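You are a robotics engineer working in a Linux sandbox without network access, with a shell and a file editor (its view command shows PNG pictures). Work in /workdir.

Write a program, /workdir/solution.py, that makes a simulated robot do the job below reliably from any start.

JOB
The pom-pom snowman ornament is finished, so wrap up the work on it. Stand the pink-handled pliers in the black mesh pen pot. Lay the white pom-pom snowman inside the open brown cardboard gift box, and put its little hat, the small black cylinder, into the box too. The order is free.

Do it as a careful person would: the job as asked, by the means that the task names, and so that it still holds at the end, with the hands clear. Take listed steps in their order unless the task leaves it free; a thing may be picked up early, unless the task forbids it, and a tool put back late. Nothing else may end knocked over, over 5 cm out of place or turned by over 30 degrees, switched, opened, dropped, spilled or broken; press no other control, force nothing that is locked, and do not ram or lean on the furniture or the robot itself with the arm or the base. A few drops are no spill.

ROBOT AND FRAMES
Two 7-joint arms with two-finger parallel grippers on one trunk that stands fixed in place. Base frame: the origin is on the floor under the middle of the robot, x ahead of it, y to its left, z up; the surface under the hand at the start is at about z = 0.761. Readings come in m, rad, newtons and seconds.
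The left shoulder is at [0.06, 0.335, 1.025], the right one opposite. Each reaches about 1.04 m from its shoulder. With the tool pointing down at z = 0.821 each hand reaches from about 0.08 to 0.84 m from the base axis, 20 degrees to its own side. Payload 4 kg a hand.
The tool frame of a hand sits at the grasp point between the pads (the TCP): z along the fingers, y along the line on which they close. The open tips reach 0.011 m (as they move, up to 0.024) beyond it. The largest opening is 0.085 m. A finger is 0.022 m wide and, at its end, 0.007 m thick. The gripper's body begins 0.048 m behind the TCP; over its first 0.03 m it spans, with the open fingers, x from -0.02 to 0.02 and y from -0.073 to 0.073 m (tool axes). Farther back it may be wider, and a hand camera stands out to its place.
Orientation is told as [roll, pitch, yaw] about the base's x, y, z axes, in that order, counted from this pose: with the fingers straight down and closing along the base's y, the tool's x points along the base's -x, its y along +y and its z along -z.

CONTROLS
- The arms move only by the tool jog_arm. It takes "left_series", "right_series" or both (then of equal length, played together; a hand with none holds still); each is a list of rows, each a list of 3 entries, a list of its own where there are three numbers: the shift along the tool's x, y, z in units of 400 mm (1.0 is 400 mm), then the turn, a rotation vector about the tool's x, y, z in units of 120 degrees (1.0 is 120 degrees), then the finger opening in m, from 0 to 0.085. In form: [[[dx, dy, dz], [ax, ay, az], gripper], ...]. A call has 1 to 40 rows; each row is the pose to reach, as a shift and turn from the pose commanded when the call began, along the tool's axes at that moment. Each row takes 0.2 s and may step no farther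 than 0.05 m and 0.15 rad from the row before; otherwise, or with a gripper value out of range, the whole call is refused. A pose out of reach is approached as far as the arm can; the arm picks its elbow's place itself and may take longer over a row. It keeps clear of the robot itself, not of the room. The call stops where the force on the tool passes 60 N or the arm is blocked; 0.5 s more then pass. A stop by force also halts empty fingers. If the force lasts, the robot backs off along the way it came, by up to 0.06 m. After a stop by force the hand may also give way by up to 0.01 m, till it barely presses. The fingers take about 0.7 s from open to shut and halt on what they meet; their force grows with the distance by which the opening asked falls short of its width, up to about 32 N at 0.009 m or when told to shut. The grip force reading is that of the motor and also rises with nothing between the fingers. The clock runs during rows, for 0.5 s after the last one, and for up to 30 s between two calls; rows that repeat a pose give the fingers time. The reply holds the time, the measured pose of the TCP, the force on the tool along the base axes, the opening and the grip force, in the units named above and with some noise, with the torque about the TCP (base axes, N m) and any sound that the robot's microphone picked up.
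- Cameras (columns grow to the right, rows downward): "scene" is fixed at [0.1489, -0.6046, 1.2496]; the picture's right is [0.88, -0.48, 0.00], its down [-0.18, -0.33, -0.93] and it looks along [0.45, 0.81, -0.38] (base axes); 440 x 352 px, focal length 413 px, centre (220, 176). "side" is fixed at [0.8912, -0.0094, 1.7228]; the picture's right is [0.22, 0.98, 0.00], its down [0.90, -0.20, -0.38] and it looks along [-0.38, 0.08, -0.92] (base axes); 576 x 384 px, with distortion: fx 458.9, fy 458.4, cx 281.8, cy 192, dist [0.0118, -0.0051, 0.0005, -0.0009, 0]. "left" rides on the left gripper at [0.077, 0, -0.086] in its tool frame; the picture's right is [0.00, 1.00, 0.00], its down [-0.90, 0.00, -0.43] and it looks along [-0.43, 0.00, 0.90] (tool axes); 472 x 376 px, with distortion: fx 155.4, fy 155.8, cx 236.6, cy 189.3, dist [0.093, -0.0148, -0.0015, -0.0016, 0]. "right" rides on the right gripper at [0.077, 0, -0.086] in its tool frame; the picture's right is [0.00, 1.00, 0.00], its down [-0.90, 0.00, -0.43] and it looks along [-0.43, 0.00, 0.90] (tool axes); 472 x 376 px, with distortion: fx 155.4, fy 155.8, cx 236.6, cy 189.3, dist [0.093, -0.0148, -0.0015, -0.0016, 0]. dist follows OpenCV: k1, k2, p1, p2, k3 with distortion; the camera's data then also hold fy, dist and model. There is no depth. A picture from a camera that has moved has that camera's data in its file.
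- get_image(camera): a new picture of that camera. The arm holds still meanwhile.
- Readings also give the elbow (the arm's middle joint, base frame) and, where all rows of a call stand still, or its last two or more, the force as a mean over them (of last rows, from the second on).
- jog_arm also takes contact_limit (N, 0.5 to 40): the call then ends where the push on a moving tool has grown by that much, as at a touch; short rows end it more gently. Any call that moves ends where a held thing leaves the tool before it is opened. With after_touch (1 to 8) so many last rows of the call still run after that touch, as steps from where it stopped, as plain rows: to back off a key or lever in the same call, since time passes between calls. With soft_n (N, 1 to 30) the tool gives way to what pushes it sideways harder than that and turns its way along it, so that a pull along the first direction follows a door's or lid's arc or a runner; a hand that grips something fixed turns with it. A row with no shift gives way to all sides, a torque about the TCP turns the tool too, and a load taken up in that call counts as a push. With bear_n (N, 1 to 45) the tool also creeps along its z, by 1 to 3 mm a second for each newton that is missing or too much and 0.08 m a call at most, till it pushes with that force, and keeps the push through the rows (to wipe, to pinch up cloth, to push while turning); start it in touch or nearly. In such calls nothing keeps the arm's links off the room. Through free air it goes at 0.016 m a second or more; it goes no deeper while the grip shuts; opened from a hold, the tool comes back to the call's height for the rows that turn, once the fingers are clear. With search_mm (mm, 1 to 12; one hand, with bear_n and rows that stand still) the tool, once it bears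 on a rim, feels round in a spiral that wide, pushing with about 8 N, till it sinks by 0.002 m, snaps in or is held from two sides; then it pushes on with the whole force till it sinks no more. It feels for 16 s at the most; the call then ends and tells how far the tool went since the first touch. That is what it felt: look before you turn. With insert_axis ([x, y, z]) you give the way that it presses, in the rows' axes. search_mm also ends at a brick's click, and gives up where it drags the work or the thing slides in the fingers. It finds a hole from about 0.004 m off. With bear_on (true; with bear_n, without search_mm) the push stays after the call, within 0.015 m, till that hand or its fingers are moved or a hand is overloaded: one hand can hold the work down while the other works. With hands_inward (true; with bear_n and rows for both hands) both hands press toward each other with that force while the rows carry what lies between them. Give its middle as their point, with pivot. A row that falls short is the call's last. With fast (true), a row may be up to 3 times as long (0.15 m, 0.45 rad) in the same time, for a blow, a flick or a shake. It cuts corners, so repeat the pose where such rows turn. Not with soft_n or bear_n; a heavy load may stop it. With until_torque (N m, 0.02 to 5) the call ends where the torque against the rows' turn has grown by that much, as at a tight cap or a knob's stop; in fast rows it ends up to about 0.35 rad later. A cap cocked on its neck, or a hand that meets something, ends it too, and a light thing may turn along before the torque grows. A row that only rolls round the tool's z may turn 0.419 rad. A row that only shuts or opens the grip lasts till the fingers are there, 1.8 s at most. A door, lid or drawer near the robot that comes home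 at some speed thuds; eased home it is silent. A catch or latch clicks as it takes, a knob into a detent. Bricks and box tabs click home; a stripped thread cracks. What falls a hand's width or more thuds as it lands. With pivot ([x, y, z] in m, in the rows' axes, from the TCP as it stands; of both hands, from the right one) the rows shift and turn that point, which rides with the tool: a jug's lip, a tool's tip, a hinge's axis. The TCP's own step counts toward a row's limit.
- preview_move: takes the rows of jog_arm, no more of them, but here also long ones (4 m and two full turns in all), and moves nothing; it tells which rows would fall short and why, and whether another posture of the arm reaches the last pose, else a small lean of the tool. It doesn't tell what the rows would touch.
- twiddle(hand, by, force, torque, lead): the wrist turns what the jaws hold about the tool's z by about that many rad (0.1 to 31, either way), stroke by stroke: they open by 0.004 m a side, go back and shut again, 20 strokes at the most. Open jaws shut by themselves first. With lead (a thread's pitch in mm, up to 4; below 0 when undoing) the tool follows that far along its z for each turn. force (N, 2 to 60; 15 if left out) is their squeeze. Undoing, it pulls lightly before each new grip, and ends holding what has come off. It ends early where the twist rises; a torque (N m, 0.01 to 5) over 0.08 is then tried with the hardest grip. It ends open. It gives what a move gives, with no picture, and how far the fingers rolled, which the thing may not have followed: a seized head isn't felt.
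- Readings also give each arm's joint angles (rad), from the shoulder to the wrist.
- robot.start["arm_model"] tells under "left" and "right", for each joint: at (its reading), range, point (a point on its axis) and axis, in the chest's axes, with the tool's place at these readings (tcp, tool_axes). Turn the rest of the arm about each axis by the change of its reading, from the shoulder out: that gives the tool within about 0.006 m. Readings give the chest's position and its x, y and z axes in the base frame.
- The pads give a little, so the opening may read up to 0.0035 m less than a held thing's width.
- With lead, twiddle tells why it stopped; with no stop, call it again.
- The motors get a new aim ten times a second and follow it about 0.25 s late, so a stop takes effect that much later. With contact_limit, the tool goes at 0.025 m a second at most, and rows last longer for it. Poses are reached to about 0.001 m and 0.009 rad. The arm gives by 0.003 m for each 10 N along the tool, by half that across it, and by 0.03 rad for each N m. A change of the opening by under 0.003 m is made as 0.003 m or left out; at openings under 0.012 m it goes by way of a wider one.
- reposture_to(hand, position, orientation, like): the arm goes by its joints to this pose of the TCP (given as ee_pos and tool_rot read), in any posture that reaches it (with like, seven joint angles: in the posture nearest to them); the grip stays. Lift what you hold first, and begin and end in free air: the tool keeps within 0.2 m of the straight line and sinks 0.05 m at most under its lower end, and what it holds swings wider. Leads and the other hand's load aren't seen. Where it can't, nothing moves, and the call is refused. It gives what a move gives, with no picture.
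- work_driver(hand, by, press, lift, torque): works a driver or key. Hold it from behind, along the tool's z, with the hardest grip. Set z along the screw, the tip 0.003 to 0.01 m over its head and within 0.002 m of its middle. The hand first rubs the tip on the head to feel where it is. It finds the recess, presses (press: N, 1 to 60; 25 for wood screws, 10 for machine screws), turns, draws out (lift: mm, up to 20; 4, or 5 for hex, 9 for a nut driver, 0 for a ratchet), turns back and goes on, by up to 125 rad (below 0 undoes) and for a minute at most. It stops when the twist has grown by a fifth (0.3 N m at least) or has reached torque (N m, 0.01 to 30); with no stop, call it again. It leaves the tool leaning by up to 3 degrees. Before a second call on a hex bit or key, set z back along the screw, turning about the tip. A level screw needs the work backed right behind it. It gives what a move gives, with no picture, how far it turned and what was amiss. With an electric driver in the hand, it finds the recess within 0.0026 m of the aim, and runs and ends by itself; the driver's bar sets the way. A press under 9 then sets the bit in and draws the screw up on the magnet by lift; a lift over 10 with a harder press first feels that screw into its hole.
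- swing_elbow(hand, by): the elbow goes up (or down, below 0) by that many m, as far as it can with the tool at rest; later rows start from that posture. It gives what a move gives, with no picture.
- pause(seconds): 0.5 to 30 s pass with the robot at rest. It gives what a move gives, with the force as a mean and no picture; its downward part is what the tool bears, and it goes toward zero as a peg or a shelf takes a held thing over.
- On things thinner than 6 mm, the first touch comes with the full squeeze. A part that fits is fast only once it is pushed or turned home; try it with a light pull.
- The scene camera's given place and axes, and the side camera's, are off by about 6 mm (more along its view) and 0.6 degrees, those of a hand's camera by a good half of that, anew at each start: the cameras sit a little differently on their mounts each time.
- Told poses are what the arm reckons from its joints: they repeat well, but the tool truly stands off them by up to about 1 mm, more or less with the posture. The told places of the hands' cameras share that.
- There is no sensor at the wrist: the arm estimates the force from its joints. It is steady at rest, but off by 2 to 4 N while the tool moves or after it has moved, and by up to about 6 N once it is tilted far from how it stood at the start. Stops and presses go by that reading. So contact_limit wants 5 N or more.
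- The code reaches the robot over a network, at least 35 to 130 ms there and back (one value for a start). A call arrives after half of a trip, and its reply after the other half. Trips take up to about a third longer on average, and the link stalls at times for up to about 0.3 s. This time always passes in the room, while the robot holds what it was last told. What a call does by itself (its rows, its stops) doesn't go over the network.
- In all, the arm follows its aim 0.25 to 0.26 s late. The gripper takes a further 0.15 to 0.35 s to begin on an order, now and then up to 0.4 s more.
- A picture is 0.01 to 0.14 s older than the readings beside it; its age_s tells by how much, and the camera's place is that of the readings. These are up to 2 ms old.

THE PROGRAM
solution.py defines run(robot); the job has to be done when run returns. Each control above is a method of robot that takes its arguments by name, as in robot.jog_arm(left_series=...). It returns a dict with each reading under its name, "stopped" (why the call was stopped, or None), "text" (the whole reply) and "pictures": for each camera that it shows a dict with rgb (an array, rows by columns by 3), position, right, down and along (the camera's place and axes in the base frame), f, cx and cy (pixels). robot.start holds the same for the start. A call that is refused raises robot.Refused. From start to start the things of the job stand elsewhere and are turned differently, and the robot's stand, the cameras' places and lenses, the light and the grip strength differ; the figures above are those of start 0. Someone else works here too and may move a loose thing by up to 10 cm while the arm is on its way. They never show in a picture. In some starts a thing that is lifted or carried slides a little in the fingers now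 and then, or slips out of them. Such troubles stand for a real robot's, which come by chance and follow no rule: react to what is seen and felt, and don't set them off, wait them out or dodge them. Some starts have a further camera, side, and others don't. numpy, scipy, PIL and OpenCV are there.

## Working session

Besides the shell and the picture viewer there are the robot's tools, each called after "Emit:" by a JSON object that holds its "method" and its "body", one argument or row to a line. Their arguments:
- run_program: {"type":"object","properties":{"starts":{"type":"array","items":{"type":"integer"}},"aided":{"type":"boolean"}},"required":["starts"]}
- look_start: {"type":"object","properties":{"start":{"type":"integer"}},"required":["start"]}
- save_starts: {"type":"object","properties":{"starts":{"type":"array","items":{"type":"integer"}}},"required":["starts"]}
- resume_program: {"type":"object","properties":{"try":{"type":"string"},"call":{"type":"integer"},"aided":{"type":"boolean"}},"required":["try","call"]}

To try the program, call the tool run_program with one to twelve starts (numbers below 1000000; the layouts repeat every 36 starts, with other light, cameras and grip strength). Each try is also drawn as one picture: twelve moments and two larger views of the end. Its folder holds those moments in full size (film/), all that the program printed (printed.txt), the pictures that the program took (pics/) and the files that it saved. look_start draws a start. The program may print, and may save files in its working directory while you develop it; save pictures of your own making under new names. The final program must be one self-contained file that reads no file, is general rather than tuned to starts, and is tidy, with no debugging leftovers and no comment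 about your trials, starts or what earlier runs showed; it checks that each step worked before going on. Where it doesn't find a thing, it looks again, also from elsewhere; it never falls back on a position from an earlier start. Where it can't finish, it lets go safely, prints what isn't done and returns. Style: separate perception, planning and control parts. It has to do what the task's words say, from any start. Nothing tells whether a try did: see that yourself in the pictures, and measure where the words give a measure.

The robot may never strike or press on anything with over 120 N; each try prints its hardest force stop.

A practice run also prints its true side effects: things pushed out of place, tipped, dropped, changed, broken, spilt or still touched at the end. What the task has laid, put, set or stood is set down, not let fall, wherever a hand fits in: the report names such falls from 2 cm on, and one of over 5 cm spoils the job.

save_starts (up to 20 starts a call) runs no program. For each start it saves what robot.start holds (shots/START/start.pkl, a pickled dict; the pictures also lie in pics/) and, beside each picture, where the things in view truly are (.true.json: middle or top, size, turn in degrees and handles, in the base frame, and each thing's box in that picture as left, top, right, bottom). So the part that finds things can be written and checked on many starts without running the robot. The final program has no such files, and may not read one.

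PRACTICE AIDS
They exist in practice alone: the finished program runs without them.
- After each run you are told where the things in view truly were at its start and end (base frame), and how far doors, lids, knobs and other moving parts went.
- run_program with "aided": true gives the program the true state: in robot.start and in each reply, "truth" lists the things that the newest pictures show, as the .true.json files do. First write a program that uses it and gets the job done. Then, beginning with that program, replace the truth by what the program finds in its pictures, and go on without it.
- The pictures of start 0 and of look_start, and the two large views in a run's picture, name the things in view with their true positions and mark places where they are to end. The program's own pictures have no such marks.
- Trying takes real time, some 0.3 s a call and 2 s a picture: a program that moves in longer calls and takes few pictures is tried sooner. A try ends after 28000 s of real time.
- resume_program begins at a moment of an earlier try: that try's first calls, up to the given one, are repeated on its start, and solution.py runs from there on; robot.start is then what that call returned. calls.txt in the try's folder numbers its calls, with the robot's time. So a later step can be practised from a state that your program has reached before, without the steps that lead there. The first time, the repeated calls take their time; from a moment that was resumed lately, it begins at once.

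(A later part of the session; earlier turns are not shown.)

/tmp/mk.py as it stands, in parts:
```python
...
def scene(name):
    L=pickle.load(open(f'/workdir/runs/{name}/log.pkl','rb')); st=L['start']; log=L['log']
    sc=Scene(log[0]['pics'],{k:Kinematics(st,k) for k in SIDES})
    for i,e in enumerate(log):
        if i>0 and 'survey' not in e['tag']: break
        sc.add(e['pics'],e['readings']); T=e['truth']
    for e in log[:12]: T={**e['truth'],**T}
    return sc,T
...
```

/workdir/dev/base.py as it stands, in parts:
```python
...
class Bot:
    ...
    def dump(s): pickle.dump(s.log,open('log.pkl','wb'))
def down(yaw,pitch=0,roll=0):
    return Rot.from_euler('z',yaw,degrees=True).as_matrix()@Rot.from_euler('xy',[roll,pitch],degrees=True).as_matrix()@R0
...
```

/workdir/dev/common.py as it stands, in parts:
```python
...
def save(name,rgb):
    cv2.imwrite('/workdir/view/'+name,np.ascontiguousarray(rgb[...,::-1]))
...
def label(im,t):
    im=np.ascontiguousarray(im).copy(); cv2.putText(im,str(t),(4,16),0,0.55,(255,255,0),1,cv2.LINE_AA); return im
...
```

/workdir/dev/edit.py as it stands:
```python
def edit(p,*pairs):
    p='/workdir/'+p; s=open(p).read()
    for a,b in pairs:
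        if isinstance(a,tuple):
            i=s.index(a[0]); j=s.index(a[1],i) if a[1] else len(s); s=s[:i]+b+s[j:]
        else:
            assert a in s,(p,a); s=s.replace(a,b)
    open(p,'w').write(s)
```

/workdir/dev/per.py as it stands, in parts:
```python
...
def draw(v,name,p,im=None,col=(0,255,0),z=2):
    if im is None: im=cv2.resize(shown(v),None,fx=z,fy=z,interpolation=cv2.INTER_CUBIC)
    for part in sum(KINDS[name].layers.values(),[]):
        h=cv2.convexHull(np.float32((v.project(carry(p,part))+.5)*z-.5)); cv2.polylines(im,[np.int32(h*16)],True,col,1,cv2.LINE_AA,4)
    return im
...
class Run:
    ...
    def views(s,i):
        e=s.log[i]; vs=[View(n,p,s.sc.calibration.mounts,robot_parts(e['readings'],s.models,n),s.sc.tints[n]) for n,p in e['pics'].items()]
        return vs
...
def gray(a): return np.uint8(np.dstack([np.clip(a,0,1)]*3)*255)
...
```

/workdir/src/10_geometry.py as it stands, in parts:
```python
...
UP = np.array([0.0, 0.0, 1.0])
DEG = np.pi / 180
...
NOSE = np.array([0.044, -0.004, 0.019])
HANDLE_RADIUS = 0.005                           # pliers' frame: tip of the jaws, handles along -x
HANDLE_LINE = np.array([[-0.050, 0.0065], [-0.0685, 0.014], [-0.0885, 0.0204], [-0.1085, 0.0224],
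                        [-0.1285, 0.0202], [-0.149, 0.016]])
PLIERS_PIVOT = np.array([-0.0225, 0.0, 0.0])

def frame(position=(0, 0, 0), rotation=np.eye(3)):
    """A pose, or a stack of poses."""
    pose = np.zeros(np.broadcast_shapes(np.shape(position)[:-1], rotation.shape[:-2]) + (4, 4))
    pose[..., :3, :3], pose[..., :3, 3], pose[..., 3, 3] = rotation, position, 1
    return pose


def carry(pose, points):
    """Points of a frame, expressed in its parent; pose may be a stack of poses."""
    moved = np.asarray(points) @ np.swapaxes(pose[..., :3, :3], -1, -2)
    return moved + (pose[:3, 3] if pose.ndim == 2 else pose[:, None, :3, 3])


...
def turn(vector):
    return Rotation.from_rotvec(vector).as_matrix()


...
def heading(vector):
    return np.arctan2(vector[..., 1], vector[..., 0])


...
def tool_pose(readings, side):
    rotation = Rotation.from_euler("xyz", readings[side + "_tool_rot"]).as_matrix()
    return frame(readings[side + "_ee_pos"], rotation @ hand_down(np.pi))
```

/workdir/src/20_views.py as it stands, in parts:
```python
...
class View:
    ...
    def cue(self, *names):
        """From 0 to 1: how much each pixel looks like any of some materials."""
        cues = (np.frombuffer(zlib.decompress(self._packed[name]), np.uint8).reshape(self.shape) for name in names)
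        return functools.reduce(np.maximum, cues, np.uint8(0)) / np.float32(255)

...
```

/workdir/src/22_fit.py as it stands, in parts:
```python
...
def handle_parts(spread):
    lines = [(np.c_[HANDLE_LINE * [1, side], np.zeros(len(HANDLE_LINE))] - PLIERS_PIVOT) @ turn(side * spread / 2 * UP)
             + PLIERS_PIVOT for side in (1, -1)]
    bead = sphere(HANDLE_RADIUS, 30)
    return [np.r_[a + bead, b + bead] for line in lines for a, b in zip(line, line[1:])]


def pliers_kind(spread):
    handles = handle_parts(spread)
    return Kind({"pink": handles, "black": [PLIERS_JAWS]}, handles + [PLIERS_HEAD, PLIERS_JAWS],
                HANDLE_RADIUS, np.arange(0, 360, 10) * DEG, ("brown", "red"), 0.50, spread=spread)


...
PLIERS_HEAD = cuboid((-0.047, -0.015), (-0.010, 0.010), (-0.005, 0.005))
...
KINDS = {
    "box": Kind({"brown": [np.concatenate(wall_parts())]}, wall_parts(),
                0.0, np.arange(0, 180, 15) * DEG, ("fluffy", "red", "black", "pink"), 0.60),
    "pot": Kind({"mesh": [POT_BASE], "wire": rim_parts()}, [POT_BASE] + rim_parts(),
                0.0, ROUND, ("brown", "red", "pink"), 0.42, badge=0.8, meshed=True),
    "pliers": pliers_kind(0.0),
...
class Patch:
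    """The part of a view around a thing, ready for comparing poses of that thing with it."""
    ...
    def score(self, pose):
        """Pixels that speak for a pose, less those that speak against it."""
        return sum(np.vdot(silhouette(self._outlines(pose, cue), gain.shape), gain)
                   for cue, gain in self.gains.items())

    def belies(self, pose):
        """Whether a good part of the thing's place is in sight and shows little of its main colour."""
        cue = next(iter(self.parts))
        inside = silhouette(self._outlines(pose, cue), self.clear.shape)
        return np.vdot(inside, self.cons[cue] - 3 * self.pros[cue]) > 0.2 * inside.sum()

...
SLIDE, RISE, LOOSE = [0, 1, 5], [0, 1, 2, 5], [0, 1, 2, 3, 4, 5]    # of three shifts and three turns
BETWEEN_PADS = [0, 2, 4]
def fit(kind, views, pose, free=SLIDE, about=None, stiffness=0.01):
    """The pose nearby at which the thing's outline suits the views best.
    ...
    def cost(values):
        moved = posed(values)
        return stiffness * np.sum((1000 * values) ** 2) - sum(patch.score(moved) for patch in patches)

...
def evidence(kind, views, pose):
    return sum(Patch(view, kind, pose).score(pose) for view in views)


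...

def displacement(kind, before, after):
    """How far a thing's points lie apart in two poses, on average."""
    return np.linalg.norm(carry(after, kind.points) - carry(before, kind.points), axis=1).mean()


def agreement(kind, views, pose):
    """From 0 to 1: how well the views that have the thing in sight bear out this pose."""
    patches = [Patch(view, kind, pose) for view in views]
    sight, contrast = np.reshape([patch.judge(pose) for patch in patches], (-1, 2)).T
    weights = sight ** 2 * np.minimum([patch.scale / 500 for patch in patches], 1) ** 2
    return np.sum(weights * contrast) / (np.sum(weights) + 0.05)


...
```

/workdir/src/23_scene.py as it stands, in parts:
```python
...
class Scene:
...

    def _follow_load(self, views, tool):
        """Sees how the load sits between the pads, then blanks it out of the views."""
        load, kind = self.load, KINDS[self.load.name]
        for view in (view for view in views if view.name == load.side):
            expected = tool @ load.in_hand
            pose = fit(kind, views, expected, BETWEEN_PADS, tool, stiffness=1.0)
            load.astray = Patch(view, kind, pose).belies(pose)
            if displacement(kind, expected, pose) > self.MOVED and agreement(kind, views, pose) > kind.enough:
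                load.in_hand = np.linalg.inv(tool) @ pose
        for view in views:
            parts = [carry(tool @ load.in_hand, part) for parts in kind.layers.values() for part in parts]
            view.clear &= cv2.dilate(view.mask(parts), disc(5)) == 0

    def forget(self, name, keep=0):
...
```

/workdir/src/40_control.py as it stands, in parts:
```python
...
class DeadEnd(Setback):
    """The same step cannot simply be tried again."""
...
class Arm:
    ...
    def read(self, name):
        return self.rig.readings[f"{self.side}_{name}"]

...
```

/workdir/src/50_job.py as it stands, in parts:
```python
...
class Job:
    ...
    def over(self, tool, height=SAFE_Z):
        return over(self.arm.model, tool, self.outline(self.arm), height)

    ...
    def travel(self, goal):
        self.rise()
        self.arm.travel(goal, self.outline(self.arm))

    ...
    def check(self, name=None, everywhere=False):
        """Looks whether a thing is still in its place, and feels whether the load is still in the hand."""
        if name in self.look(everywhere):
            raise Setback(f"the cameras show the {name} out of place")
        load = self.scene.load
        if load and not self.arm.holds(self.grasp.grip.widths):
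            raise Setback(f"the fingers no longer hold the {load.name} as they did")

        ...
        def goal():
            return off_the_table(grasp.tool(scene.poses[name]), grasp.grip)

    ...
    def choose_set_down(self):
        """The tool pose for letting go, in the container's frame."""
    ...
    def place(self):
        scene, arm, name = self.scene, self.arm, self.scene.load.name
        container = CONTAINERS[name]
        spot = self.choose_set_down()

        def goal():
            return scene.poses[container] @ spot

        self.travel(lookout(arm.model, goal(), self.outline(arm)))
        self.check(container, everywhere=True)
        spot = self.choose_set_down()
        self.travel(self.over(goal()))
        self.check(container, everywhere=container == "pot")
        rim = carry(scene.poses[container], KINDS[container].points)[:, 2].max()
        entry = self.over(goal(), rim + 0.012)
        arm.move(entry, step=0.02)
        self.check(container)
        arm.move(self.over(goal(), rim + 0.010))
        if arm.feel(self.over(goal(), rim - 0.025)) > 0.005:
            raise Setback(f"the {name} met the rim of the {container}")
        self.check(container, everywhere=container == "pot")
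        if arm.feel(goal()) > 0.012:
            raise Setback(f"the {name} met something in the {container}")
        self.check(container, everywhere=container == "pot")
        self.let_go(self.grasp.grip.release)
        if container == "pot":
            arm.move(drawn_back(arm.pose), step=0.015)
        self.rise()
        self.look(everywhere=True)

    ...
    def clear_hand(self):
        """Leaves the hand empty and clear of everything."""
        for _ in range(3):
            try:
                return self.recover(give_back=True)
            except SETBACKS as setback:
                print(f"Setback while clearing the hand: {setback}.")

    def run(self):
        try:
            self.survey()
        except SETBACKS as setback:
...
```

View /workdir/runs/020_start131/film.png

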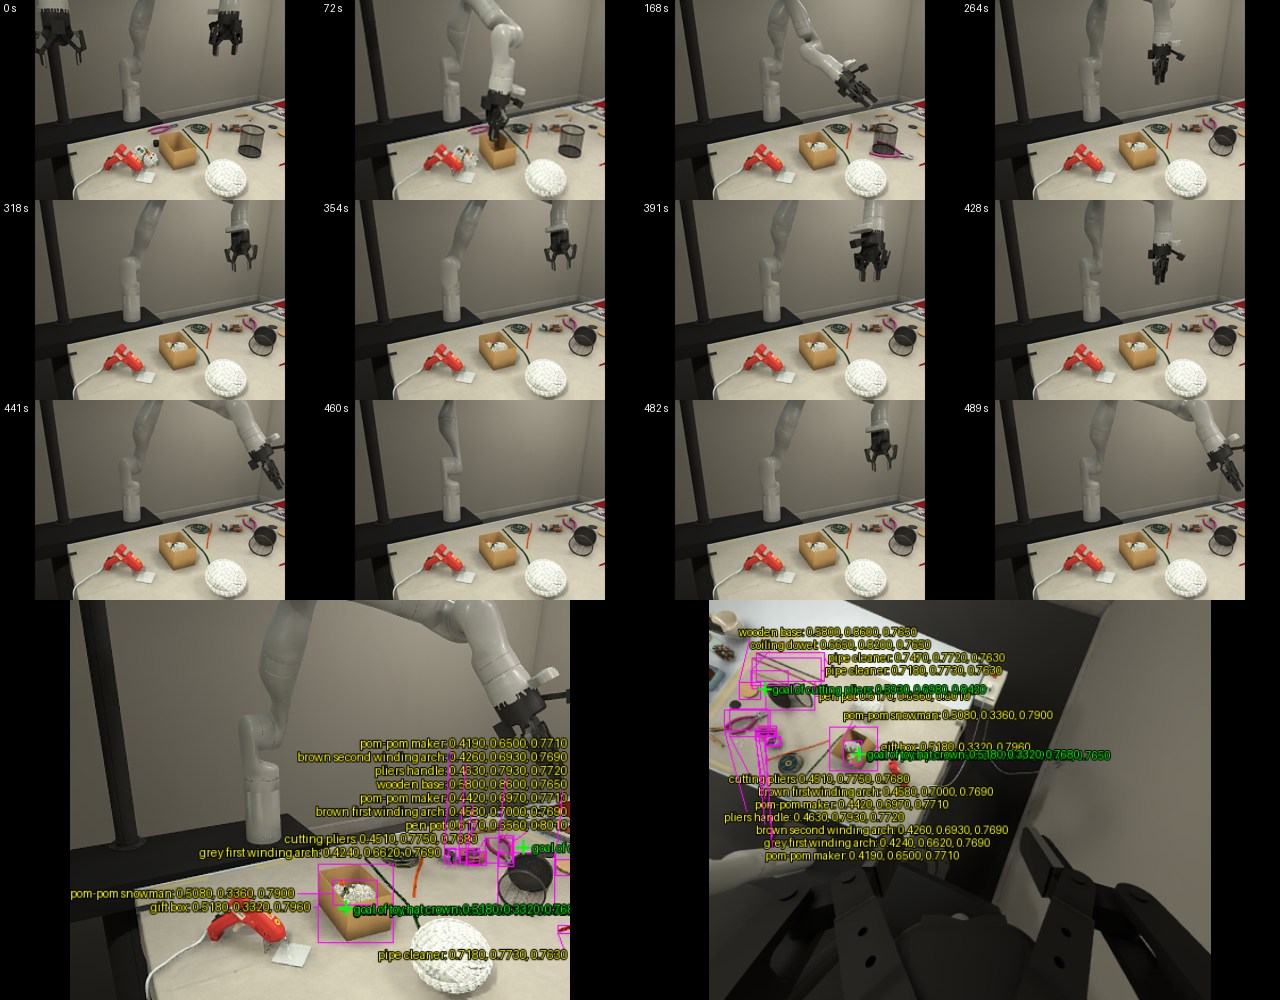

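```bash
cd /workdir && sed -n '50,200p' dev/per.py; grep -n "pliers" runs/020_start131/calls.log | head -5 | cut -c1-200
```

```text
    return cv2.getRectSubPix(draw(v,name,p,z=z) if im is None else im,size,np.clip(c,0,2000).tolist())
def load_scene(path,upto=None):
    L=pickle.load(open(path,'rb')); st=L['start']
    sc=Scene(st['pictures'],{s:Kinematics(st,s) for s in SIDES})
    for v in sc.add(st['pictures'],st): v.tag='start'
    for e in L['log']:
        if upto and not upto(e): break
        sc.add({e['cam']:e['pic']},e['readings'])[0].tag=e['tag']
    return sc,L['log'][-1]['truth'],L
def hmap(sc,grid,without):
    h,c,b=sc.heights(grid,without)
    im=cv2.applyColorMap(np.uint8(np.clip((h-TABLE_Z)/0.11,0,1)*255),cv2.COLORMAP_TURBO)[...,::-1].copy(); im[h==0]=255; im[(c>0)&(h==0)]=90
    return im[::-1,::-1]
class Run:
    def __init__(s,name,calibrate=6):
        L=pickle.load(open(f'/workdir/runs/{name}/log.pkl','rb')); s.name=name; s.log=L['log']; s.start=L['start']
        s.models={k:Kinematics(s.start,k) for k in SIDES}; s.sc=Scene(s.log[0]['pics'],s.models)
        for e in s.log[:calibrate]: s.sc.add(e['pics'],e['readings'])
    def views(s,i):
        e=s.log[i]; vs=[View(n,p,s.sc.calibration.mounts,robot_parts(e['readings'],s.models,n),s.sc.tints[n]) for n,p in e['pics'].items()]
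        return vs
    def pose(s,i,name):
        return next(e['poses'][name] for e in s.log[i::-1] if name in e['poses'])
def gray(a): return np.uint8(np.dstack([np.clip(a,0,1)]*3)*255)
def around(v,point,im,half=0.075,size=160):
    c=v.project(np.array(point)); r=half*v.scale(np.array(point)); k=size/2/r
    return cv2.warpAffine(im,np.array([[k,0,size/2-k*c[0]],[0,k,size/2-k*c[1]]]),(size,size),flags=cv2.INTER_CUBIC)
16:      search pliers 12 views ([288, 405, 766], 'tilt', 0, 'agree 0.76', '') true [279, 403, 766]
80:      plan pliers ('left', 70, 'tilt', 14) 2.0s
83:      plan pliers ('left', 70, 'tilt', 28) 1.8s
93:   look 31 ['left'] load pliers seen True merit 0.10 slid 0 d[0, 0, 0] [0, 0, 0]
95:   look 32 ['left', 'scene', 'side'] load pliers seen True merit 0.06 slid 0 d[0, 0, 0] [0, 0, 0]
```

```bash
cd /workdir && cat > /tmp/v.py <<'EOF'
exec(open('/workdir/dev/per.py').read())
R=Run('020_start131'); ims=[]
for i in (28,29,30,31,33,36):
    v=R.views(i)[0]; e=R.log[i]
    p=e['poses'].get('pliers') if not e['load'] else tool_pose(e['readings'],'left')@e['load']['in_hand']
    im=draw(v,'pliers',p,z=1); t=e['truth']['cutting pliers']; print(i,np.array(t['centre'])*1e3,t['yaw'],carry(p,KINDS['pliers'].middle)*1e3,heading(p[:3,0])/DEG,e['truth']['pliers handle']['centre'])
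    ims.append(label(im,str(i)))
save('a.png',np.vstack([np.hstack(ims[:3]),np.hstack(ims[3:])]))
EOF
python /tmp/v.py
```

```text
28 [279. 403. 766.] 94.0 [288.2 404.8 766. ] 93.88231753951534 [0.3, 0.406, 0.766]
29 [279. 403. 766.] 94.0 [288.2 404.8 766. ] 93.88231753951534 [0.3, 0.406, 0.766]
30 [279. 403. 766.] 94.0 [288.3 404.6 766. ] 94.05445821075807 [0.3, 0.406, 0.766]
31 [280. 401. 872.] 93.0 [288.4 404.4 888.4] 93.8574829364748 [0.301, 0.403, 0.872]
33 [634. 604. 958.] 35.0 [615.3 603.1 958.4] -153.3207639076096 [0.625, 0.623, 0.958]
36 [633. 604. 844.] 33.0 [612.5 602.9 843. ] -151.15019706543896 [0.624, 0.624, 0.843]
```

View /workdir/view/a.png

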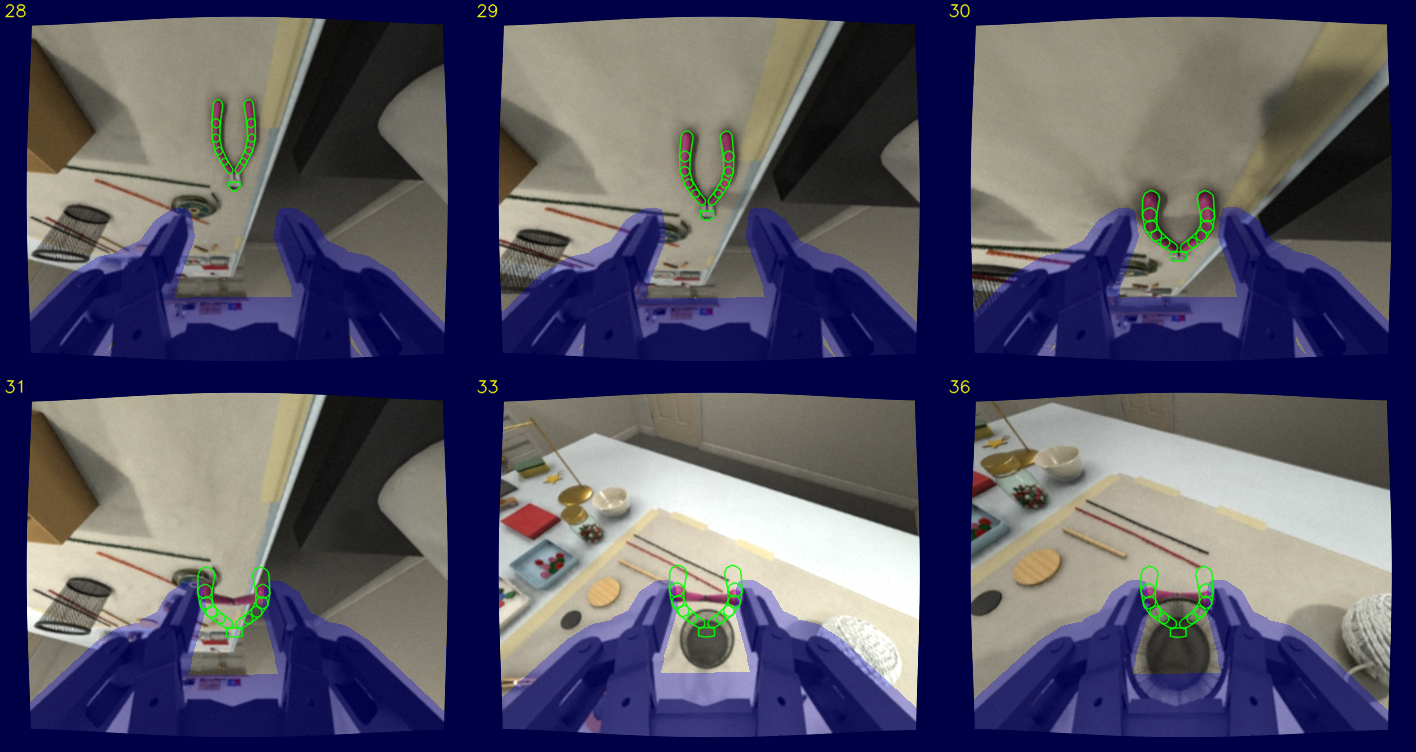

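```bash
cd /workdir && cat > /tmp/e.py <<'EOF'
import sys; sys.path.insert(0,'/workdir/dev')
from edit import edit
edit('src/23_scene.py',
(('''    def _follow_load(self, views, tool):''','''        for view in views:
            parts = [carry(tool @ load'''),'''    def _follow_load(self, views, tool):
        """Sees how the load sits between the pads, then blanks it out of the views."""
        load, kind = self.load, KINDS[self.load.name]
        for view in (view for view in views if view.name == load.side):
            expected = tool @ load.in_hand
            pose = fit(kind, views, expected, BETWEEN_PADS, tool, stiffness=1.0)
            if load.name == "pliers":
                pose = fit_swung(kind, views, pose, tool)
            merit = agreement(kind, views, pose)
            load.astray = Patch(view, kind, pose).belies(pose) or load.name == "pliers" and merit < 0.7 * kind.enough
            if displacement(kind, expected, pose) > self.MOVED and merit > 0.7 * kind.enough:
                load.in_hand = np.linalg.inv(tool) @ pose
'''))
EOF
cat > dev/handtest.py <<'EOF'
exec(open('/workdir/dev/per.py').read())
from multiprocessing import Pool
def frames(run):
    R=Run(run,calibrate=5); out=[]
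    for i,e in enumerate(R.log):
        if e['load'] and e['load']['name']=='pliers' and e['readings'][e['load']['side']+'_grip_width']>0.045 and 'pliers handle' in e['truth']:
            vs=R.views(i)
            for v in vs: del v.rgb
            out.append((run,i,vs,tool_pose(e['readings'],e['load']['side']),e['load'],np.mean([e['truth'][k]['centre'] for k in('cutting pliers','pliers handle')],axis=0)))
    return out
if __name__=='__main__':
    runs=[d.split('/')[3] for p in ('014','015','016','018','019','020') for d in sorted(glob.glob('/workdir/runs/%s*/log.pkl'%p))]
    F=[]
    for r in runs: F+=frames(r)
    pickle.dump(F,open('/workdir/dev/hand.pkl','wb')); print(len(F))
EOF
python dev/handtest.py; cat > /tmp/h.py <<'EOF'
exec(open('/workdir/dev/per.py').read())
F=pickle.load(open('/workdir/dev/hand.pkl','rb')); k=KINDS['pliers']; by={}
for run,i,vs,tool,load,true in F:
    p=tool@load['in_hand']; d=(true-carry(p,k.middle))@p[:3,:3]*1e3
    by.setdefault(run,[]).append((i,d,agreement(k,vs,p)))
for r,v in by.items():
    D=np.array([x[1] for x in v]); j=np.abs(D[:,2]).argmax()
    print(r,len(v),'first',D[0].round(),'worst',D[j].round(),'%.2f'%min(x[2] for x in v))
EOF
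python /tmp/h.py
```

```text
369
014_start10 6 first [ 1. -2. -2.] worst [ 1. -2. -2.] 0.68
014_start2 6 first [-1. -1. -2.] worst [-1. -1. -2.] 0.71
014_start3 6 first [-1.  0. -4.] worst [-0.  0. -5.] 0.62
014_start33 8 first [-0.  3. -3.] worst [-0.  1. -4.] 0.48
014_start4 6 first [-0. -1. -1.] worst [-0. -1. -3.] 0.55
014_start6 6 first [-3. -1. -7.] worst [-2.  0. -8.] 0.37
014_start7 6 first [ 1. -1. -8.] worst [ 2. -1. -8.] 0.23
014_start8 6 first [-0. -1. -2.] worst [ 1. -1. -2.] 0.53
015_start11 6 first [ 0. -0. -1.] worst [-1. -3. -1.] 0.71
015_start12 6 first [ -3.   0. -11.] worst [ -2.   0. -11.] 0.30
015_start15 6 first [-0. -2. -2.] worst [ 0. -2. -2.] 0.69
015_start16 6 first [-1. -1. -1.] worst [-1. -2. -2.] 0.61
015_start17 6 first [-1. -2. -2.] worst [ 1.  1. -2.] 0.65
015_start19 6 first [-1. -1. -0.] worst [-1. -2. -1.] 0.66
015_start20 6 first [ 0. -1. -1.] worst [ 0. -2. -2.] 0.72
015_start21 6 first [-0. -2. -2.] worst [-0. -2. -2.] 0.70
015_start22 6 first [-0.  2. -2.] worst [ 0.  3. -5.] 0.25
015_start23 6 first [ 1. -1. -1.] worst [ 1. -1. -1.] 0.50
015_start25 6 first [ 1. -0. -6.] worst [ 2. -1. -7.] 0.46
015_start9 28 first [-0. -1. -2.] worst [ 1. -1. -8.] 0.36
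016_start21 6 first [-1. -2. -1.] worst [-2.  0. -2.] 0.65
016_start24 6 first [ 2.  0. -2.] worst [ 2.  0. -2.] 0.69
016_start26 6 first [-0. -2. -1.] worst [-1. -1. -3.] 0.54
016_start27 6 first [-1. -0. -1.] worst [-0. -1. -2.] 0.65
016_start28 6 first [-3. -1. -1.] worst [-2. -1. -4.] 0.52
016_start29 6 first [-1.  0. -4.] worst [-1.  0. -4.] 0.51
016_start30 6 first [ 1. -1. -2.] worst [ 1. -1. -2.] 0.67
016_start31 6 first [-0. -1. -1.] worst [-1. -2. -2.] 0.51
016_start32 6 first [-1. -2. -2.] worst [-1. -2. -2.] 0.72
016_start9 6 first [ 0. -1. -2.] worst [ 0. -1. -2.] 0.70
018_start108 6 first [-1. -1. -1.] worst [-1. -1. -2.] 0.61
018_start109 6 first [-1.  1. -0.] worst [-1.  2. -1.] 0.60
018_start110 6 first [ 1. -1. -2.] worst [ 0. -1. -2.] 0.68
018_start112 6 first [ 2. -0. -1.] worst [ 2. -0. -2.] 0.62
018_start113 6 first [-0. -1. -1.] worst [ 0. -0. -1.] 0.63
018_start114 6 first [-1. -1. -3.] worst [-1. -1. -3.] 0.66
018_start121 6 first [ 1. -1. -1.] worst [ 1. -1. -3.] 0.63
018_start122 6 first [-0. -1. -2.] worst [-0.  0. -3.] 0.55
018_start126 6 first [ -2.  -2. -17.] worst [ -2.  -2. -17.] 0.37
018_start142 15 first [1. 2. 2.] worst [ 1.  2. -4.] 0.61
018_start143 6 first [-2. -1.  1.] worst [-2. -1.  1.] 0.62
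019_start109 6 first [-2. -1.  3.] worst [-2. -1.  3.] 0.65
019_start111 6 first [ 1. -1. -5.] worst [ 1. -1. -6.] 0.56
019_start142 6 first [-1.  1. -1.] worst [-2.  2. -5.] 0.56
020_start115 6 first [-2. -0. -1.] worst [-3.  0. -2.] 0.67
020_start116 6 first [-0. -0.  2.] worst [ 0. -1.  2.] 0.56
020_start118 6 first [-2. -1. -1.] worst [-1. -1. -2.] 0.65
020_start119 6 first [ 0. -2. -2.] worst [-1. -2. -2.] 0.70
020_start120 6 first [-0. -1. -5.] worst [-1. -1. -6.] 0.56
020_start123 6 first [-1. -2. -1.] worst [-1. -1. -5.] 0.56
020_start124 6 first [-1. -1. -2.] worst [-0. -2. -2.] 0.69
020_start125 6 first [ 1. -1. -1.] worst [ 1. -1. -2.] 0.68
020_start127 6 first [-2. -1. -1.] worst [-2. -1. -2.] 0.63
020_start128 6 first [-1. -2. -0.] worst [-1. -2. -2.] 0.66
020_start130 6 first [  3.   3. -13.] worst [  3.   4. -15.] 0.10
020_start131 6 first [ -2.  -2. -16.] worst [ -4.  -1. -19.] 0.03
```

```bash
cd /workdir && cat > /tmp/h2.py <<'EOF'
exec(open('/workdir/dev/per.py').read())
from multiprocessing import Pool
F=pickle.load(open('/workdir/dev/hand.pkl','rb')); k=KINDS['pliers']; by={}
for f in F: by.setdefault(f[0],[]).append(f)
def swung(kind,views,pose,tool,pen):
    hinge=tool@frame([0,0,0.008])
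    angles=np.arange(-60,61,4)*DEG
    poses=hinge@frame(rotation=turn(np.outer(angles,[0,1,0])))@np.linalg.inv(hinge)@pose
    sc=[evidence(kind,views,p)-pen*abs(a)/DEG for p,a in zip(poses,angles)]
    return poses[np.argmax(sc)]
def one(r):
    res={}
    for mode in ('old','all','hand','all.3'):
        ih=None; last=-9; out=[]
        for run,i,vs,tool,load,true in by[r]:
            if i!=last+1: ih=load['in_hand']
            last=i; e=tool@ih; use=vs[:1] if mode=='hand' else vs
            p=e if mode=='old' else swung(k,use,e,tool,1.0)
            p=fit(k,use,p,BETWEEN_PADS,tool,stiffness=0.3 if mode=='all.3' else 1.0); m=agreement(k,use,p)
            if displacement(k,e,p)>(0.008 if mode=='old' else 0.003) and m>(0.5 if mode=='old' else 0.35): ih=np.linalg.inv(tool)@p
            q=tool@ih; out.append((*((true-carry(q,k.middle))@q[:3,:3]*1e3),m))
        res[mode]=np.array(out)
    return r,res
A={}
for r,res in Pool(2).imap(one,list(by)):
    for m,o in res.items(): A.setdefault(m,[]).append(o)
    if max(np.abs(o[:,[0,2]]).max() for o in res.values())>5.5 or min(o[:,3].min() for o in res.values())<0.45:
        print(r,' | '.join('%s x%.0f z%s m%.2f'%(m,np.abs(o[:,0]).max(),''.join('%d,'%z for z in o[:6,2].round()),o[:,3].min()) for m,o in res.items()))
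for m,o in A.items():
    o=np.concatenate(o); print(m,np.percentile(np.abs(o[:,0]),[50,90,100]),np.percentile(np.abs(o[:,2]),[50,90,100]),(100*np.percentile(o[:,3],[0,1,10,50])).round())
EOF
time python /tmp/h2.py
```

```text
014_start33 old x1 z-3,-2,-2,-4,-4,-3, m0.49 | all x5 z1,2,2,0,0,0, m0.49 | hand x5 z1,2,2,0,3,4, m0.48 | all.3 x6 z1,2,3,1,1,4, m0.48
014_start4 old x1 z-1,-3,-3,-3,-3,-3, m0.65 | all x4 z2,3,3,3,3,3, m0.65 | hand x4 z2,4,4,3,3,4, m0.72 | all.3 x6 z5,3,3,3,3,3, m0.65
014_start6 old x3 z-7,-7,-8,-7,-8,-8, m0.61 | all x2 z-1,0,-1,-1,-1,-1, m0.63 | hand x2 z-1,0,-1,-1,-1,-1, m0.68 | all.3 x3 z-1,-1,-2,-1,1,1, m0.63
014_start7 old x2 z4,4,4,4,4,4, m0.63 | all x1 z3,3,3,6,6,6, m0.61 | hand x1 z3,3,3,6,6,6, m0.70 | all.3 x2 z4,4,4,4,4,4, m0.63
014_start8 old x1 z-2,-2,-1,-2,-2,-2, m0.66 | all x3 z4,3,4,7,7,7, m0.66 | hand x3 z4,3,4,7,7,7, m0.77 | all.3 x3 z4,4,4,7,7,7, m0.66
015_start12 old x3 z-11,-11,-11,-11,-12,-12, m0.61 | all x1 z-2,-2,-2,-2,-2,-2, m0.64 | hand x1 z-2,-2,-2,-2,-2,-2, m0.70 | all.3 x3 z-1,-1,-2,-1,-1,-1, m0.64
015_start22 old x0 z-2,-5,-5,-5,-5,-5, m0.31 | all x3 z1,-2,-1,-1,-2,2, m0.30 | hand x3 z1,-2,-1,-1,2,2, m0.29 | all.3 x6 z1,-2,-1,-1,2,3, m0.31
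015_start25 old x2 z-6,-7,-7,-7,-7,-6, m0.69 | all x1 z2,1,2,1,1,2, m0.69 | hand x1 z2,1,2,1,1,2, m0.69 | all.3 x1 z3,2,2,2,2,2, m0.69
015_start9 old x2 z-2,-1,-1,-1,-1,-2, m0.55 | all x2 z-2,-1,2,2,2,1, m0.53 | hand x2 z-2,-1,-1,-1,-1,-2, m0.66 | all.3 x3 z-2,-1,2,2,2,1, m0.52
016_start31 old x4 z-1,-1,7,7,7,7, m0.64 | all x4 z3,3,7,7,7,7, m0.64 | hand x1 z3,3,3,3,3,3, m0.77 | all.3 x4 z3,3,8,4,7,7, m0.64
018_start112 old x3 z-1,-1,0,-2,-2,-1, m0.68 | all x2 z4,4,5,4,4,4, m0.68 | hand x2 z4,4,5,4,4,4, m0.73 | all.3 x3 z5,5,6,5,5,5, m0.68
018_start142 old x2 z2,2,1,1,1,1, m0.69 | all x3 z2,2,2,3,3,3, m0.69 | hand x2 z2,2,1,1,1,1, m0.68 | all.3 x3 z2,2,3,3,3,3, m0.70
019_start111 old x1 z-5,-6,-5,-5,-5,-5, m0.63 | all x1 z0,-1,-1,-1,-1,-1, m0.62 | hand x1 z0,-1,-1,-1,-1,-1, m0.66 | all.3 x1 z-1,-2,-1,-1,-1,-1, m0.63
020_start120 old x1 z-5,-5,-6,-5,-5,-6, m0.63 | all x2 z-1,-1,-1,-1,-1,-2, m0.66 | hand x2 z-1,-1,-1,-1,-1,-2, m0.73 | all.3 x2 z-1,-1,-1,-1,-1,-2, m0.66
020_start130 old x4 z-13,-15,-15,-15,-15,-15, m0.32 | all x6 z-13,-15,-2,-2,-2,-2, m0.31 | hand x4 z-13,-15,-15,-15,-15,-15, m0.28 | all.3 x11 z-13,-15,-1,-2,-1,-1, m0.32
020_start131 old x4 z-16,-19,-17,-18,-19,-19, m0.08 | all x4 z-1,-4,-2,-2,-4,-4, m0.45 | hand x4 z-1,-4,-2,-2,-4,-4, m0.45 | all.3 x8 z-1,-1,0,0,-1,-1, m0.46
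old [1.  2.2 4.3] [ 1.8  6.6 19.2] [ 8. 12. 59. 72.]
all [1.1 2.5 5.8] [ 1.7  3.6 14.8] [30. 32. 59. 72.]
hand [1.1 2.6 4.5] [ 1.6  3.6 15. ] [28. 31. 64. 74.]
all.3 [ 1.2  3.  11.4] [ 1.5  3.8 14.8] [31. 33. 60. 72.]
real	1m27.745s
user	2m51.590s
sys	0m0.629s
```

```bash
cd /workdir && cat > /tmp/h3.py <<'EOF'
exec(open('/workdir/dev/per.py').read())
F=pickle.load(open('/workdir/dev/hand.pkl','rb')); k=KINDS['pliers']; by={}
for f in F: by.setdefault(f[0],[]).append(f)
ims=[]
for r,js in (('020_start130',(0,1,3)),('015_start22',(0,1,3)),('014_start8',(0,3)),('016_start31',(0,2)),('020_start131',(0,)),('018_start126',(0,))):
    R=Run(r,calibrate=5)
    for j in js:
        run,i,vs,tool,load,true=by[r][j]; v=R.views(i)[0]; p=tool@by[r][0][4]['in_hand']
        z=2; a=draw(v,'pliers',p,z=z); b=cv2.resize(gray(v.cue('pink'))*v.clear[...,None],None,fx=z,fy=z)
        ims.append(np.vstack([label(a[280:600,355:595].copy(),r[4:]+' %d'%i),b[280:600,355:595][::2].repeat(1,0)]))
save('a.png',np.vstack([np.hstack(ims[:6]),np.hstack(ims[6:])]))
EOF
python /tmp/h3.py
```

```text
(no output)
```

View /workdir/view/a.png

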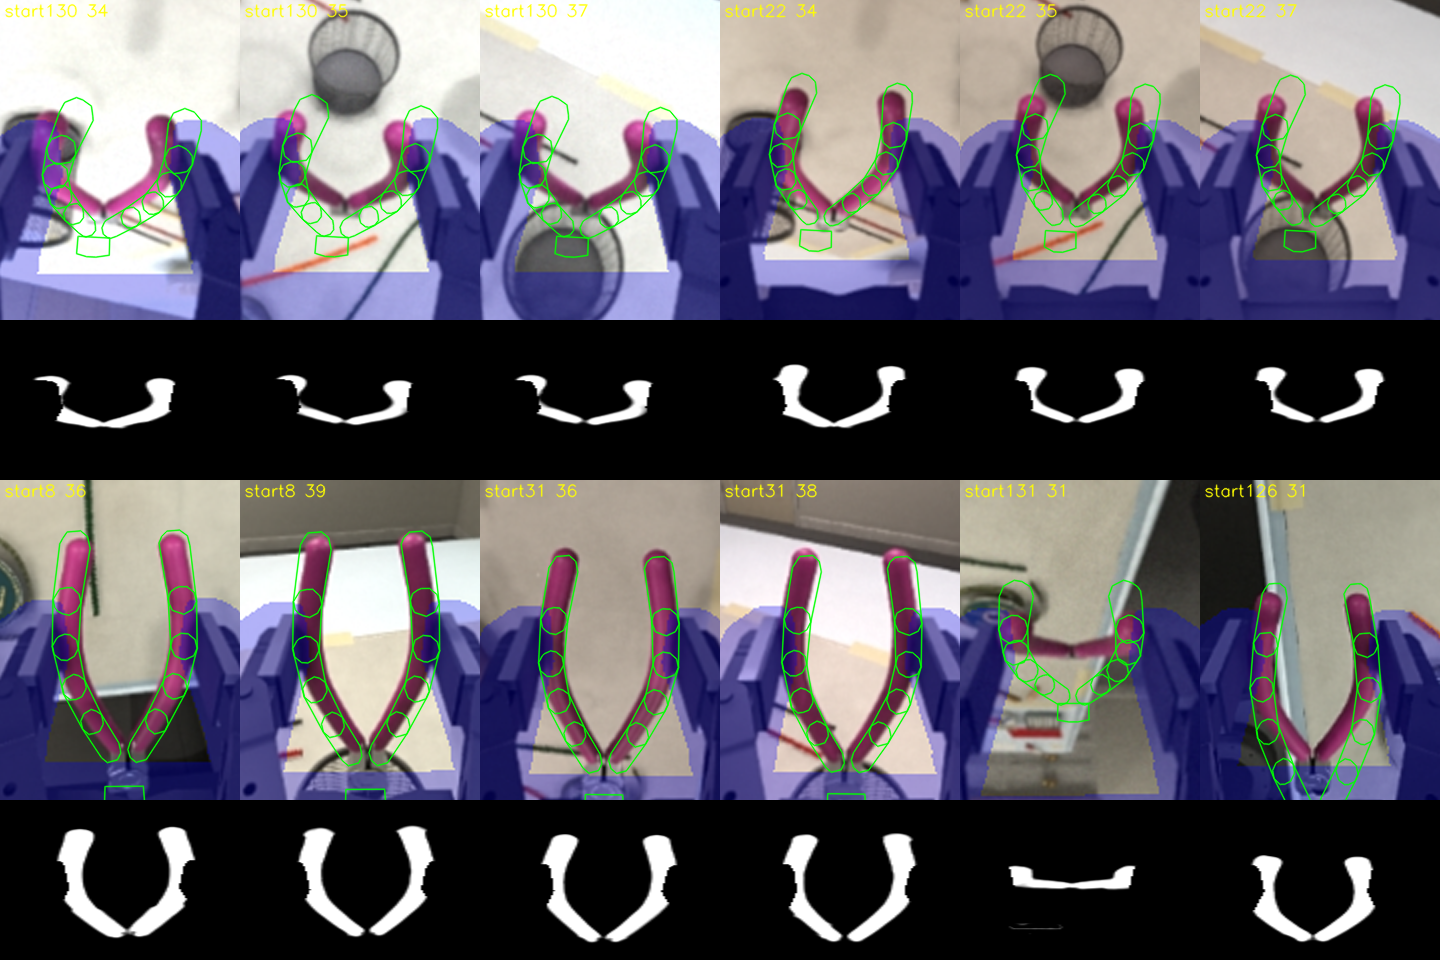

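```bash
cd /workdir && cat > /tmp/h4.py <<'EOF'
exec(open('/workdir/dev/per.py').read())
F=pickle.load(open('/workdir/dev/hand.pkl','rb')); k=KINDS['pliers']; by={}
for f in F: by.setdefault(f[0],[]).append(f)
data=[]
for r,fs in by.items():
    run,i,vs,tool,load,true=fs[0]; p=tool@load['in_hand']; d=(true-carry(p,k.middle))@p[:3,:3]*1e3
    if abs(d[2])<2.6 and abs(d[0])<2 and abs(load['in_hand'][1,0])<0.05:
        hinge=tool@frame([0,0,0.008]); arm=np.linalg.norm(hinge[:3,3]-carry(p,k.middle))
        best=min((hinge@frame(rotation=turn([0,a,0]))@np.linalg.inv(hinge)@p for a in np.linspace(-.1,.1,21)),key=lambda q:abs((true-carry(q,k.middle))@q[:3,2]))
        best=fit(k,vs[:1],best,[1],tool,0.1)
        data.append((Patch(vs[0],k,best),best))
print(len(data))
def model(x):
    global HANDLE_LINE,HANDLE_RADIUS
    HANDLE_LINE=L0+np.c_[[x[0],0,0,0,0,x[1]],x[2:8]]*1e-3; HANDLE_RADIUS=0.005+x[8]*1e-3
    return np.array(handle_parts(0.0))
L0=HANDLE_LINE.copy()
def cost(x):
    parts=model(x); s=0
    for pa,p in data: pa.parts['pink']=parts; s+=pa.score(p)
    return -s/len(data)
print(cost(np.zeros(9)))
r=optimize.minimize(cost,np.zeros(9),method='Nelder-Mead',options=dict(initial_simplex=np.r_[np.zeros((1,9)),-1.5*np.eye(9)],xatol=.05,fatol=.5,maxfev=900)); model(r.x); print(r.fun,r.x,HANDLE_LINE.ravel()*1e3,HANDLE_RADIUS)
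EOF
time python /tmp/h4.py
```

```text
39
-1518.017
-1570.6793212890625 [ 0.3 -0.2 -0.5 -0.4 -0.1 -0.   0.3 -0.5 -0.6] [ -49.7    6.   -68.5   13.6  -88.5   20.3 -108.5   22.4 -128.5   20.5 -149.2   15.5] 0.004401926920756615
real	0m2.734s
user	0m2.343s
sys	0m0.575s
```

```bash
cd /workdir && cat > /tmp/h2.py <<'EOF'
exec(open('/workdir/dev/per.py').read())
from multiprocessing import Pool
F=pickle.load(open('/workdir/dev/hand.pkl','rb')); by={}
for f in F: by.setdefault(f[0],[]).append(f)
HANDLE_RADIUS=0.0044; HANDLE_LINE[:]=np.array([-50,6,-68.5,13.6,-88.5,20.3,-108.5,22.4,-128.5,20.5,-149,15.5]).reshape(-1,2)/1e3
k=pliers_kind(0.0)
def swung(kind,views,pose,hinge,pen):
    angles=np.arange(-60,61,5)*DEG
    poses=hinge@frame(rotation=turn(np.outer(angles,[0,1,0])))@np.linalg.inv(hinge)@pose
    sc=[evidence(kind,views,p)-pen*abs(a)/DEG for p,a in zip(poses,angles)]
    return poses[np.argmax(sc)]
MODES={'a':(0,[1,1,1,.3,.3,.3]),'h':(1,[1,1,1,.3,.3,.3]),'h3':(1,[3,1,3,.5,.3,.5]),'a3':(0,[3,1,3,.5,.3,.5])}
def one(r):
    res={}
    for mode,(hand,st) in MODES.items():
        ih=None; last=-9; out=[]
        for run,i,vs,tool,load,true in by[r]:
            if i!=last+1: ih=load['in_hand']
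            last=i; e=tool@ih; use=vs[:1] if hand else vs; hinge=tool@frame([0,0,0.008])
            p=swung(k,use,e,hinge,1.0)
            p=fit(k,use,p,LOOSE,hinge,stiffness=np.array(st)); m=agreement(k,use,p)
            if displacement(k,e,p)>0.003 and m>0.35: ih=np.linalg.inv(tool)@p
            q=tool@ih; out.append((*((true-carry(q,k.middle))@q[:3,:3]*1e3),m))
        res[mode]=np.array(out)
    return r,res
A={}
for r,res in Pool(2).imap(one,list(by)):
    for m,o in res.items(): A.setdefault(m,[]).append(o)
    if max(np.abs(o[:,:3]).max() for o in res.values())>5 or min(o[:,3].min() for o in res.values())<0.5:
        print(r,' | '.join('%s x%.0f y%.0f z%s m%.2f'%(m,*np.abs(o[:,:2]).max(0),''.join('%d,'%z for z in o[:6,2].round()),o[:,3].min()) for m,o in res.items()))
for m,o in A.items():
    o=np.concatenate(o); print(m,*np.percentile(np.abs(o[:,:3]),[50,90,100],axis=0).T,(100*np.percentile(o[:,3],[0,1,10,50])).round())
EOF
sed -i 's/return stiffness \* np.sum((1000 \* values) \*\* 2)/return np.sum(stiffness * (1000 * values) ** 2)/' src/22_fit.py; time python /tmp/h2.py
```

```text
014_start33 a x5 y2 z-1,0,0,-2,-2,2, m0.52 | h x5 y2 z-1,0,0,-2,2,2, m0.50 | h3 x2 y3 z-3,-2,-2,1,1,1, m0.51 | a3 x2 y3 z-3,-2,-2,1,1,1, m0.52
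014_start7 a x1 y1 z3,2,3,3,3,3, m0.66 | h x2 y1 z3,2,3,3,5,5, m0.78 | h3 x1 y1 z2,2,2,2,2,2, m0.76 | a3 x2 y1 z2,2,2,2,5,5, m0.66
014_start8 a x3 y2 z3,3,3,3,3,3, m0.68 | h x4 y2 z3,3,3,3,6,6, m0.82 | h3 x3 y2 z2,2,3,2,5,5, m0.82 | a3 x2 y2 z2,2,3,2,2,2, m0.68
020_start130 a x5 y3 z-5,-4,-4,-4,-4,-4, m0.51 | h x6 y4 z-5,-7,-7,-7,-4,-4, m0.51 | h3 x7 y4 z-5,-7,-7,-7,-7,-7, m0.51 | a3 x7 y4 z-5,-7,-7,-7,-4,-4, m0.50
a [1.1 2.6 5.1] [1.2 2.4 3.7] [1.4 2.8 5.1] [50. 52. 65. 77.]
h [1.  2.6 6.3] [1.2 2.6 4.7] [1.6 2.9 7.2] [50. 51. 68. 80.]
h3 [0.9 2.1 6.6] [1.2 2.6 4.7] [1.5 2.5 7.2] [50. 51. 68. 80.]
a3 [1.  2.2 6.6] [1.2 2.4 3.9] [1.4 2.8 7.1] [50. 52. 64. 77.]
real	1m33.615s
user	3m3.834s
sys	0m0.595s
```

```bash
cd /workdir && cat > /tmp/e.py <<'EOF'
import sys; sys.path.insert(0,'/workdir/dev')
from edit import edit
edit('src/10_geometry.py',
(("HANDLE_RADIUS = 0.005","PLIERS_PIVOT ="),"""HANDLE_RADIUS = 0.0045                          # pliers' frame: tip of the jaws, handles along -x
HANDLE_LINE = np.array([[-0.050, 0.006], [-0.0685, 0.0136], [-0.0885, 0.0203], [-0.1085, 0.0224],
                        [-0.1285, 0.0205], [-0.149, 0.0155]])
"""))
edit('src/22_fit.py',
("""                HANDLE_RADIUS, np.arange(0, 360, 10)""","""                PLIERS_HEAD[:, 2].max(), np.arange(0, 360, 10)"""),
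('''def displacement(kind''','''def fit_held(name, views, tool, expected):
    """Like fit, for a thing between the pads; the heavy jaws of the pliers may have swung far down."""
    kind = KINDS[name]
    if name != "pliers":
        return fit(kind, views, expected, BETWEEN_PADS, tool, stiffness=1.0)
    hinge, swings = tool @ frame(0.008 * UP), np.arange(-60, 61, 5)
    poses = hinge @ frame(rotation=turn(np.outer(swings * DEG, [0, 1, 0]))) @ np.linalg.inv(hinge) @ expected
    scores = [evidence(kind, views, pose) for pose in poses] - np.abs(swings)
    return fit(kind, views, poses[np.argmax(scores)], LOOSE, hinge, stiffness=np.array([2, 1, 2, 0.3, 0.3, 0.3]))


def displacement(kind'''))
edit('src/23_scene.py',
(('''    def _follow_load(self, views, tool):''','''        for view in views:
            parts = [carry(tool @ load'''),'''    def _follow_load(self, views, tool):
        """Sees how the load sits between the pads, then blanks it out of the views."""
        load, kind = self.load, KINDS[self.load.name]
        slender = load.name == "pliers"     # a small turn in the hand takes their tip a long way
        for view in (view for view in views if view.name == load.side):
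            expected = tool @ load.in_hand
            pose = fit_held(load.name, views, tool, expected)
            matches = agreement(kind, views, pose) > (0.7 if slender else 1) * kind.enough
            load.astray = not matches and (slender or Patch(view, kind, pose).belies(pose))
            if matches and displacement(kind, expected, pose) > (0.5 if slender else 1) * self.MOVED:
                load.in_hand = np.linalg.inv(tool) @ pose
'''))
edit('src/50_job.py',
("""        spot = self.choose_set_down()
        self.travel(self.over(goal()))
        self.check(container, everywhere=container == "pot")
""","""        for _ in range(3):
            spot, in_hand = self.choose_set_down(), scene.load.in_hand
            self.travel(self.over(goal()))
            self.check(container, everywhere=container == "pot")
            if scene.load.in_hand is in_hand and not scene.load.astray:
                break
        else:
            raise DeadEnd(f"the {name} kept shifting in the fingers")
"""))
EOF
python /tmp/e.py; grep -n "HANDLE_RADIUS" src/*.py; cat dev/resume.py; grep -n "s jog_arm" runs/020_start131/calls.txt | awk '$2>160 && $2<182'; sed -n '112,124p' runs/020_start131/calls.txt
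```

```text
src/10_geometry.py:20:HANDLE_RADIUS = 0.0045                          # pliers' frame: tip of the jaws, handles along -x
src/22_fit.py:28:    bead = sphere(HANDLE_RADIUS, 30)
# usage: resume.py TRY name...   builds a dev solution that resumes a try and stows only the named things
import sys,pickle,subprocess,numpy as np
subprocess.run(['/workdir/build.sh','dev'])
st=pickle.load(open(f'/workdir/runs/{sys.argv[1]}/log.pkl','rb'))
def plain(o): return {k:plain(v) for k,v in o.items()} if isinstance(o,dict) else np.asarray(o).tolist()
open('/workdir/solution.py','a').write(f'''
_MODEL={plain(st['start']['arm_model'])!r}
_run2=run
def run(robot):
    s=robot.start; s.update(robot.pause(seconds=0.5)); s['arm_model']=_MODEL
    s['pictures']={{c:robot.get_image(camera=c)['pictures'][c] for c in {list(st['log'][0]['pics'])!r}}}
    _stow=Job.stow; Job.stow=lambda self,name: _stow(self,name) if name in {sys.argv[2:]!r} else False
    _run2(robot)
''')
106:106 163.9 s jog_arm
110:110 165.8 s jog_arm
111:111 167.8 s jog_arm
118:118 177.1 s jog_arm
120:120 179.1 s jog_arm
122:122 180.5 s jog_arm
124:124 181.5 s jog_arm
112 167.9 s get_image
113 167.9 s get_image
114 168.0 s get_image
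115 171.4 s get_image
116 171.5 s get_image
117 171.6 s get_image
118 177.1 s jog_arm
119 177.2 s get_image
120 179.1 s jog_arm
121 179.2 s get_image
122 180.5 s jog_arm
123 180.6 s get_image
124 181.5 s jog_arm
```

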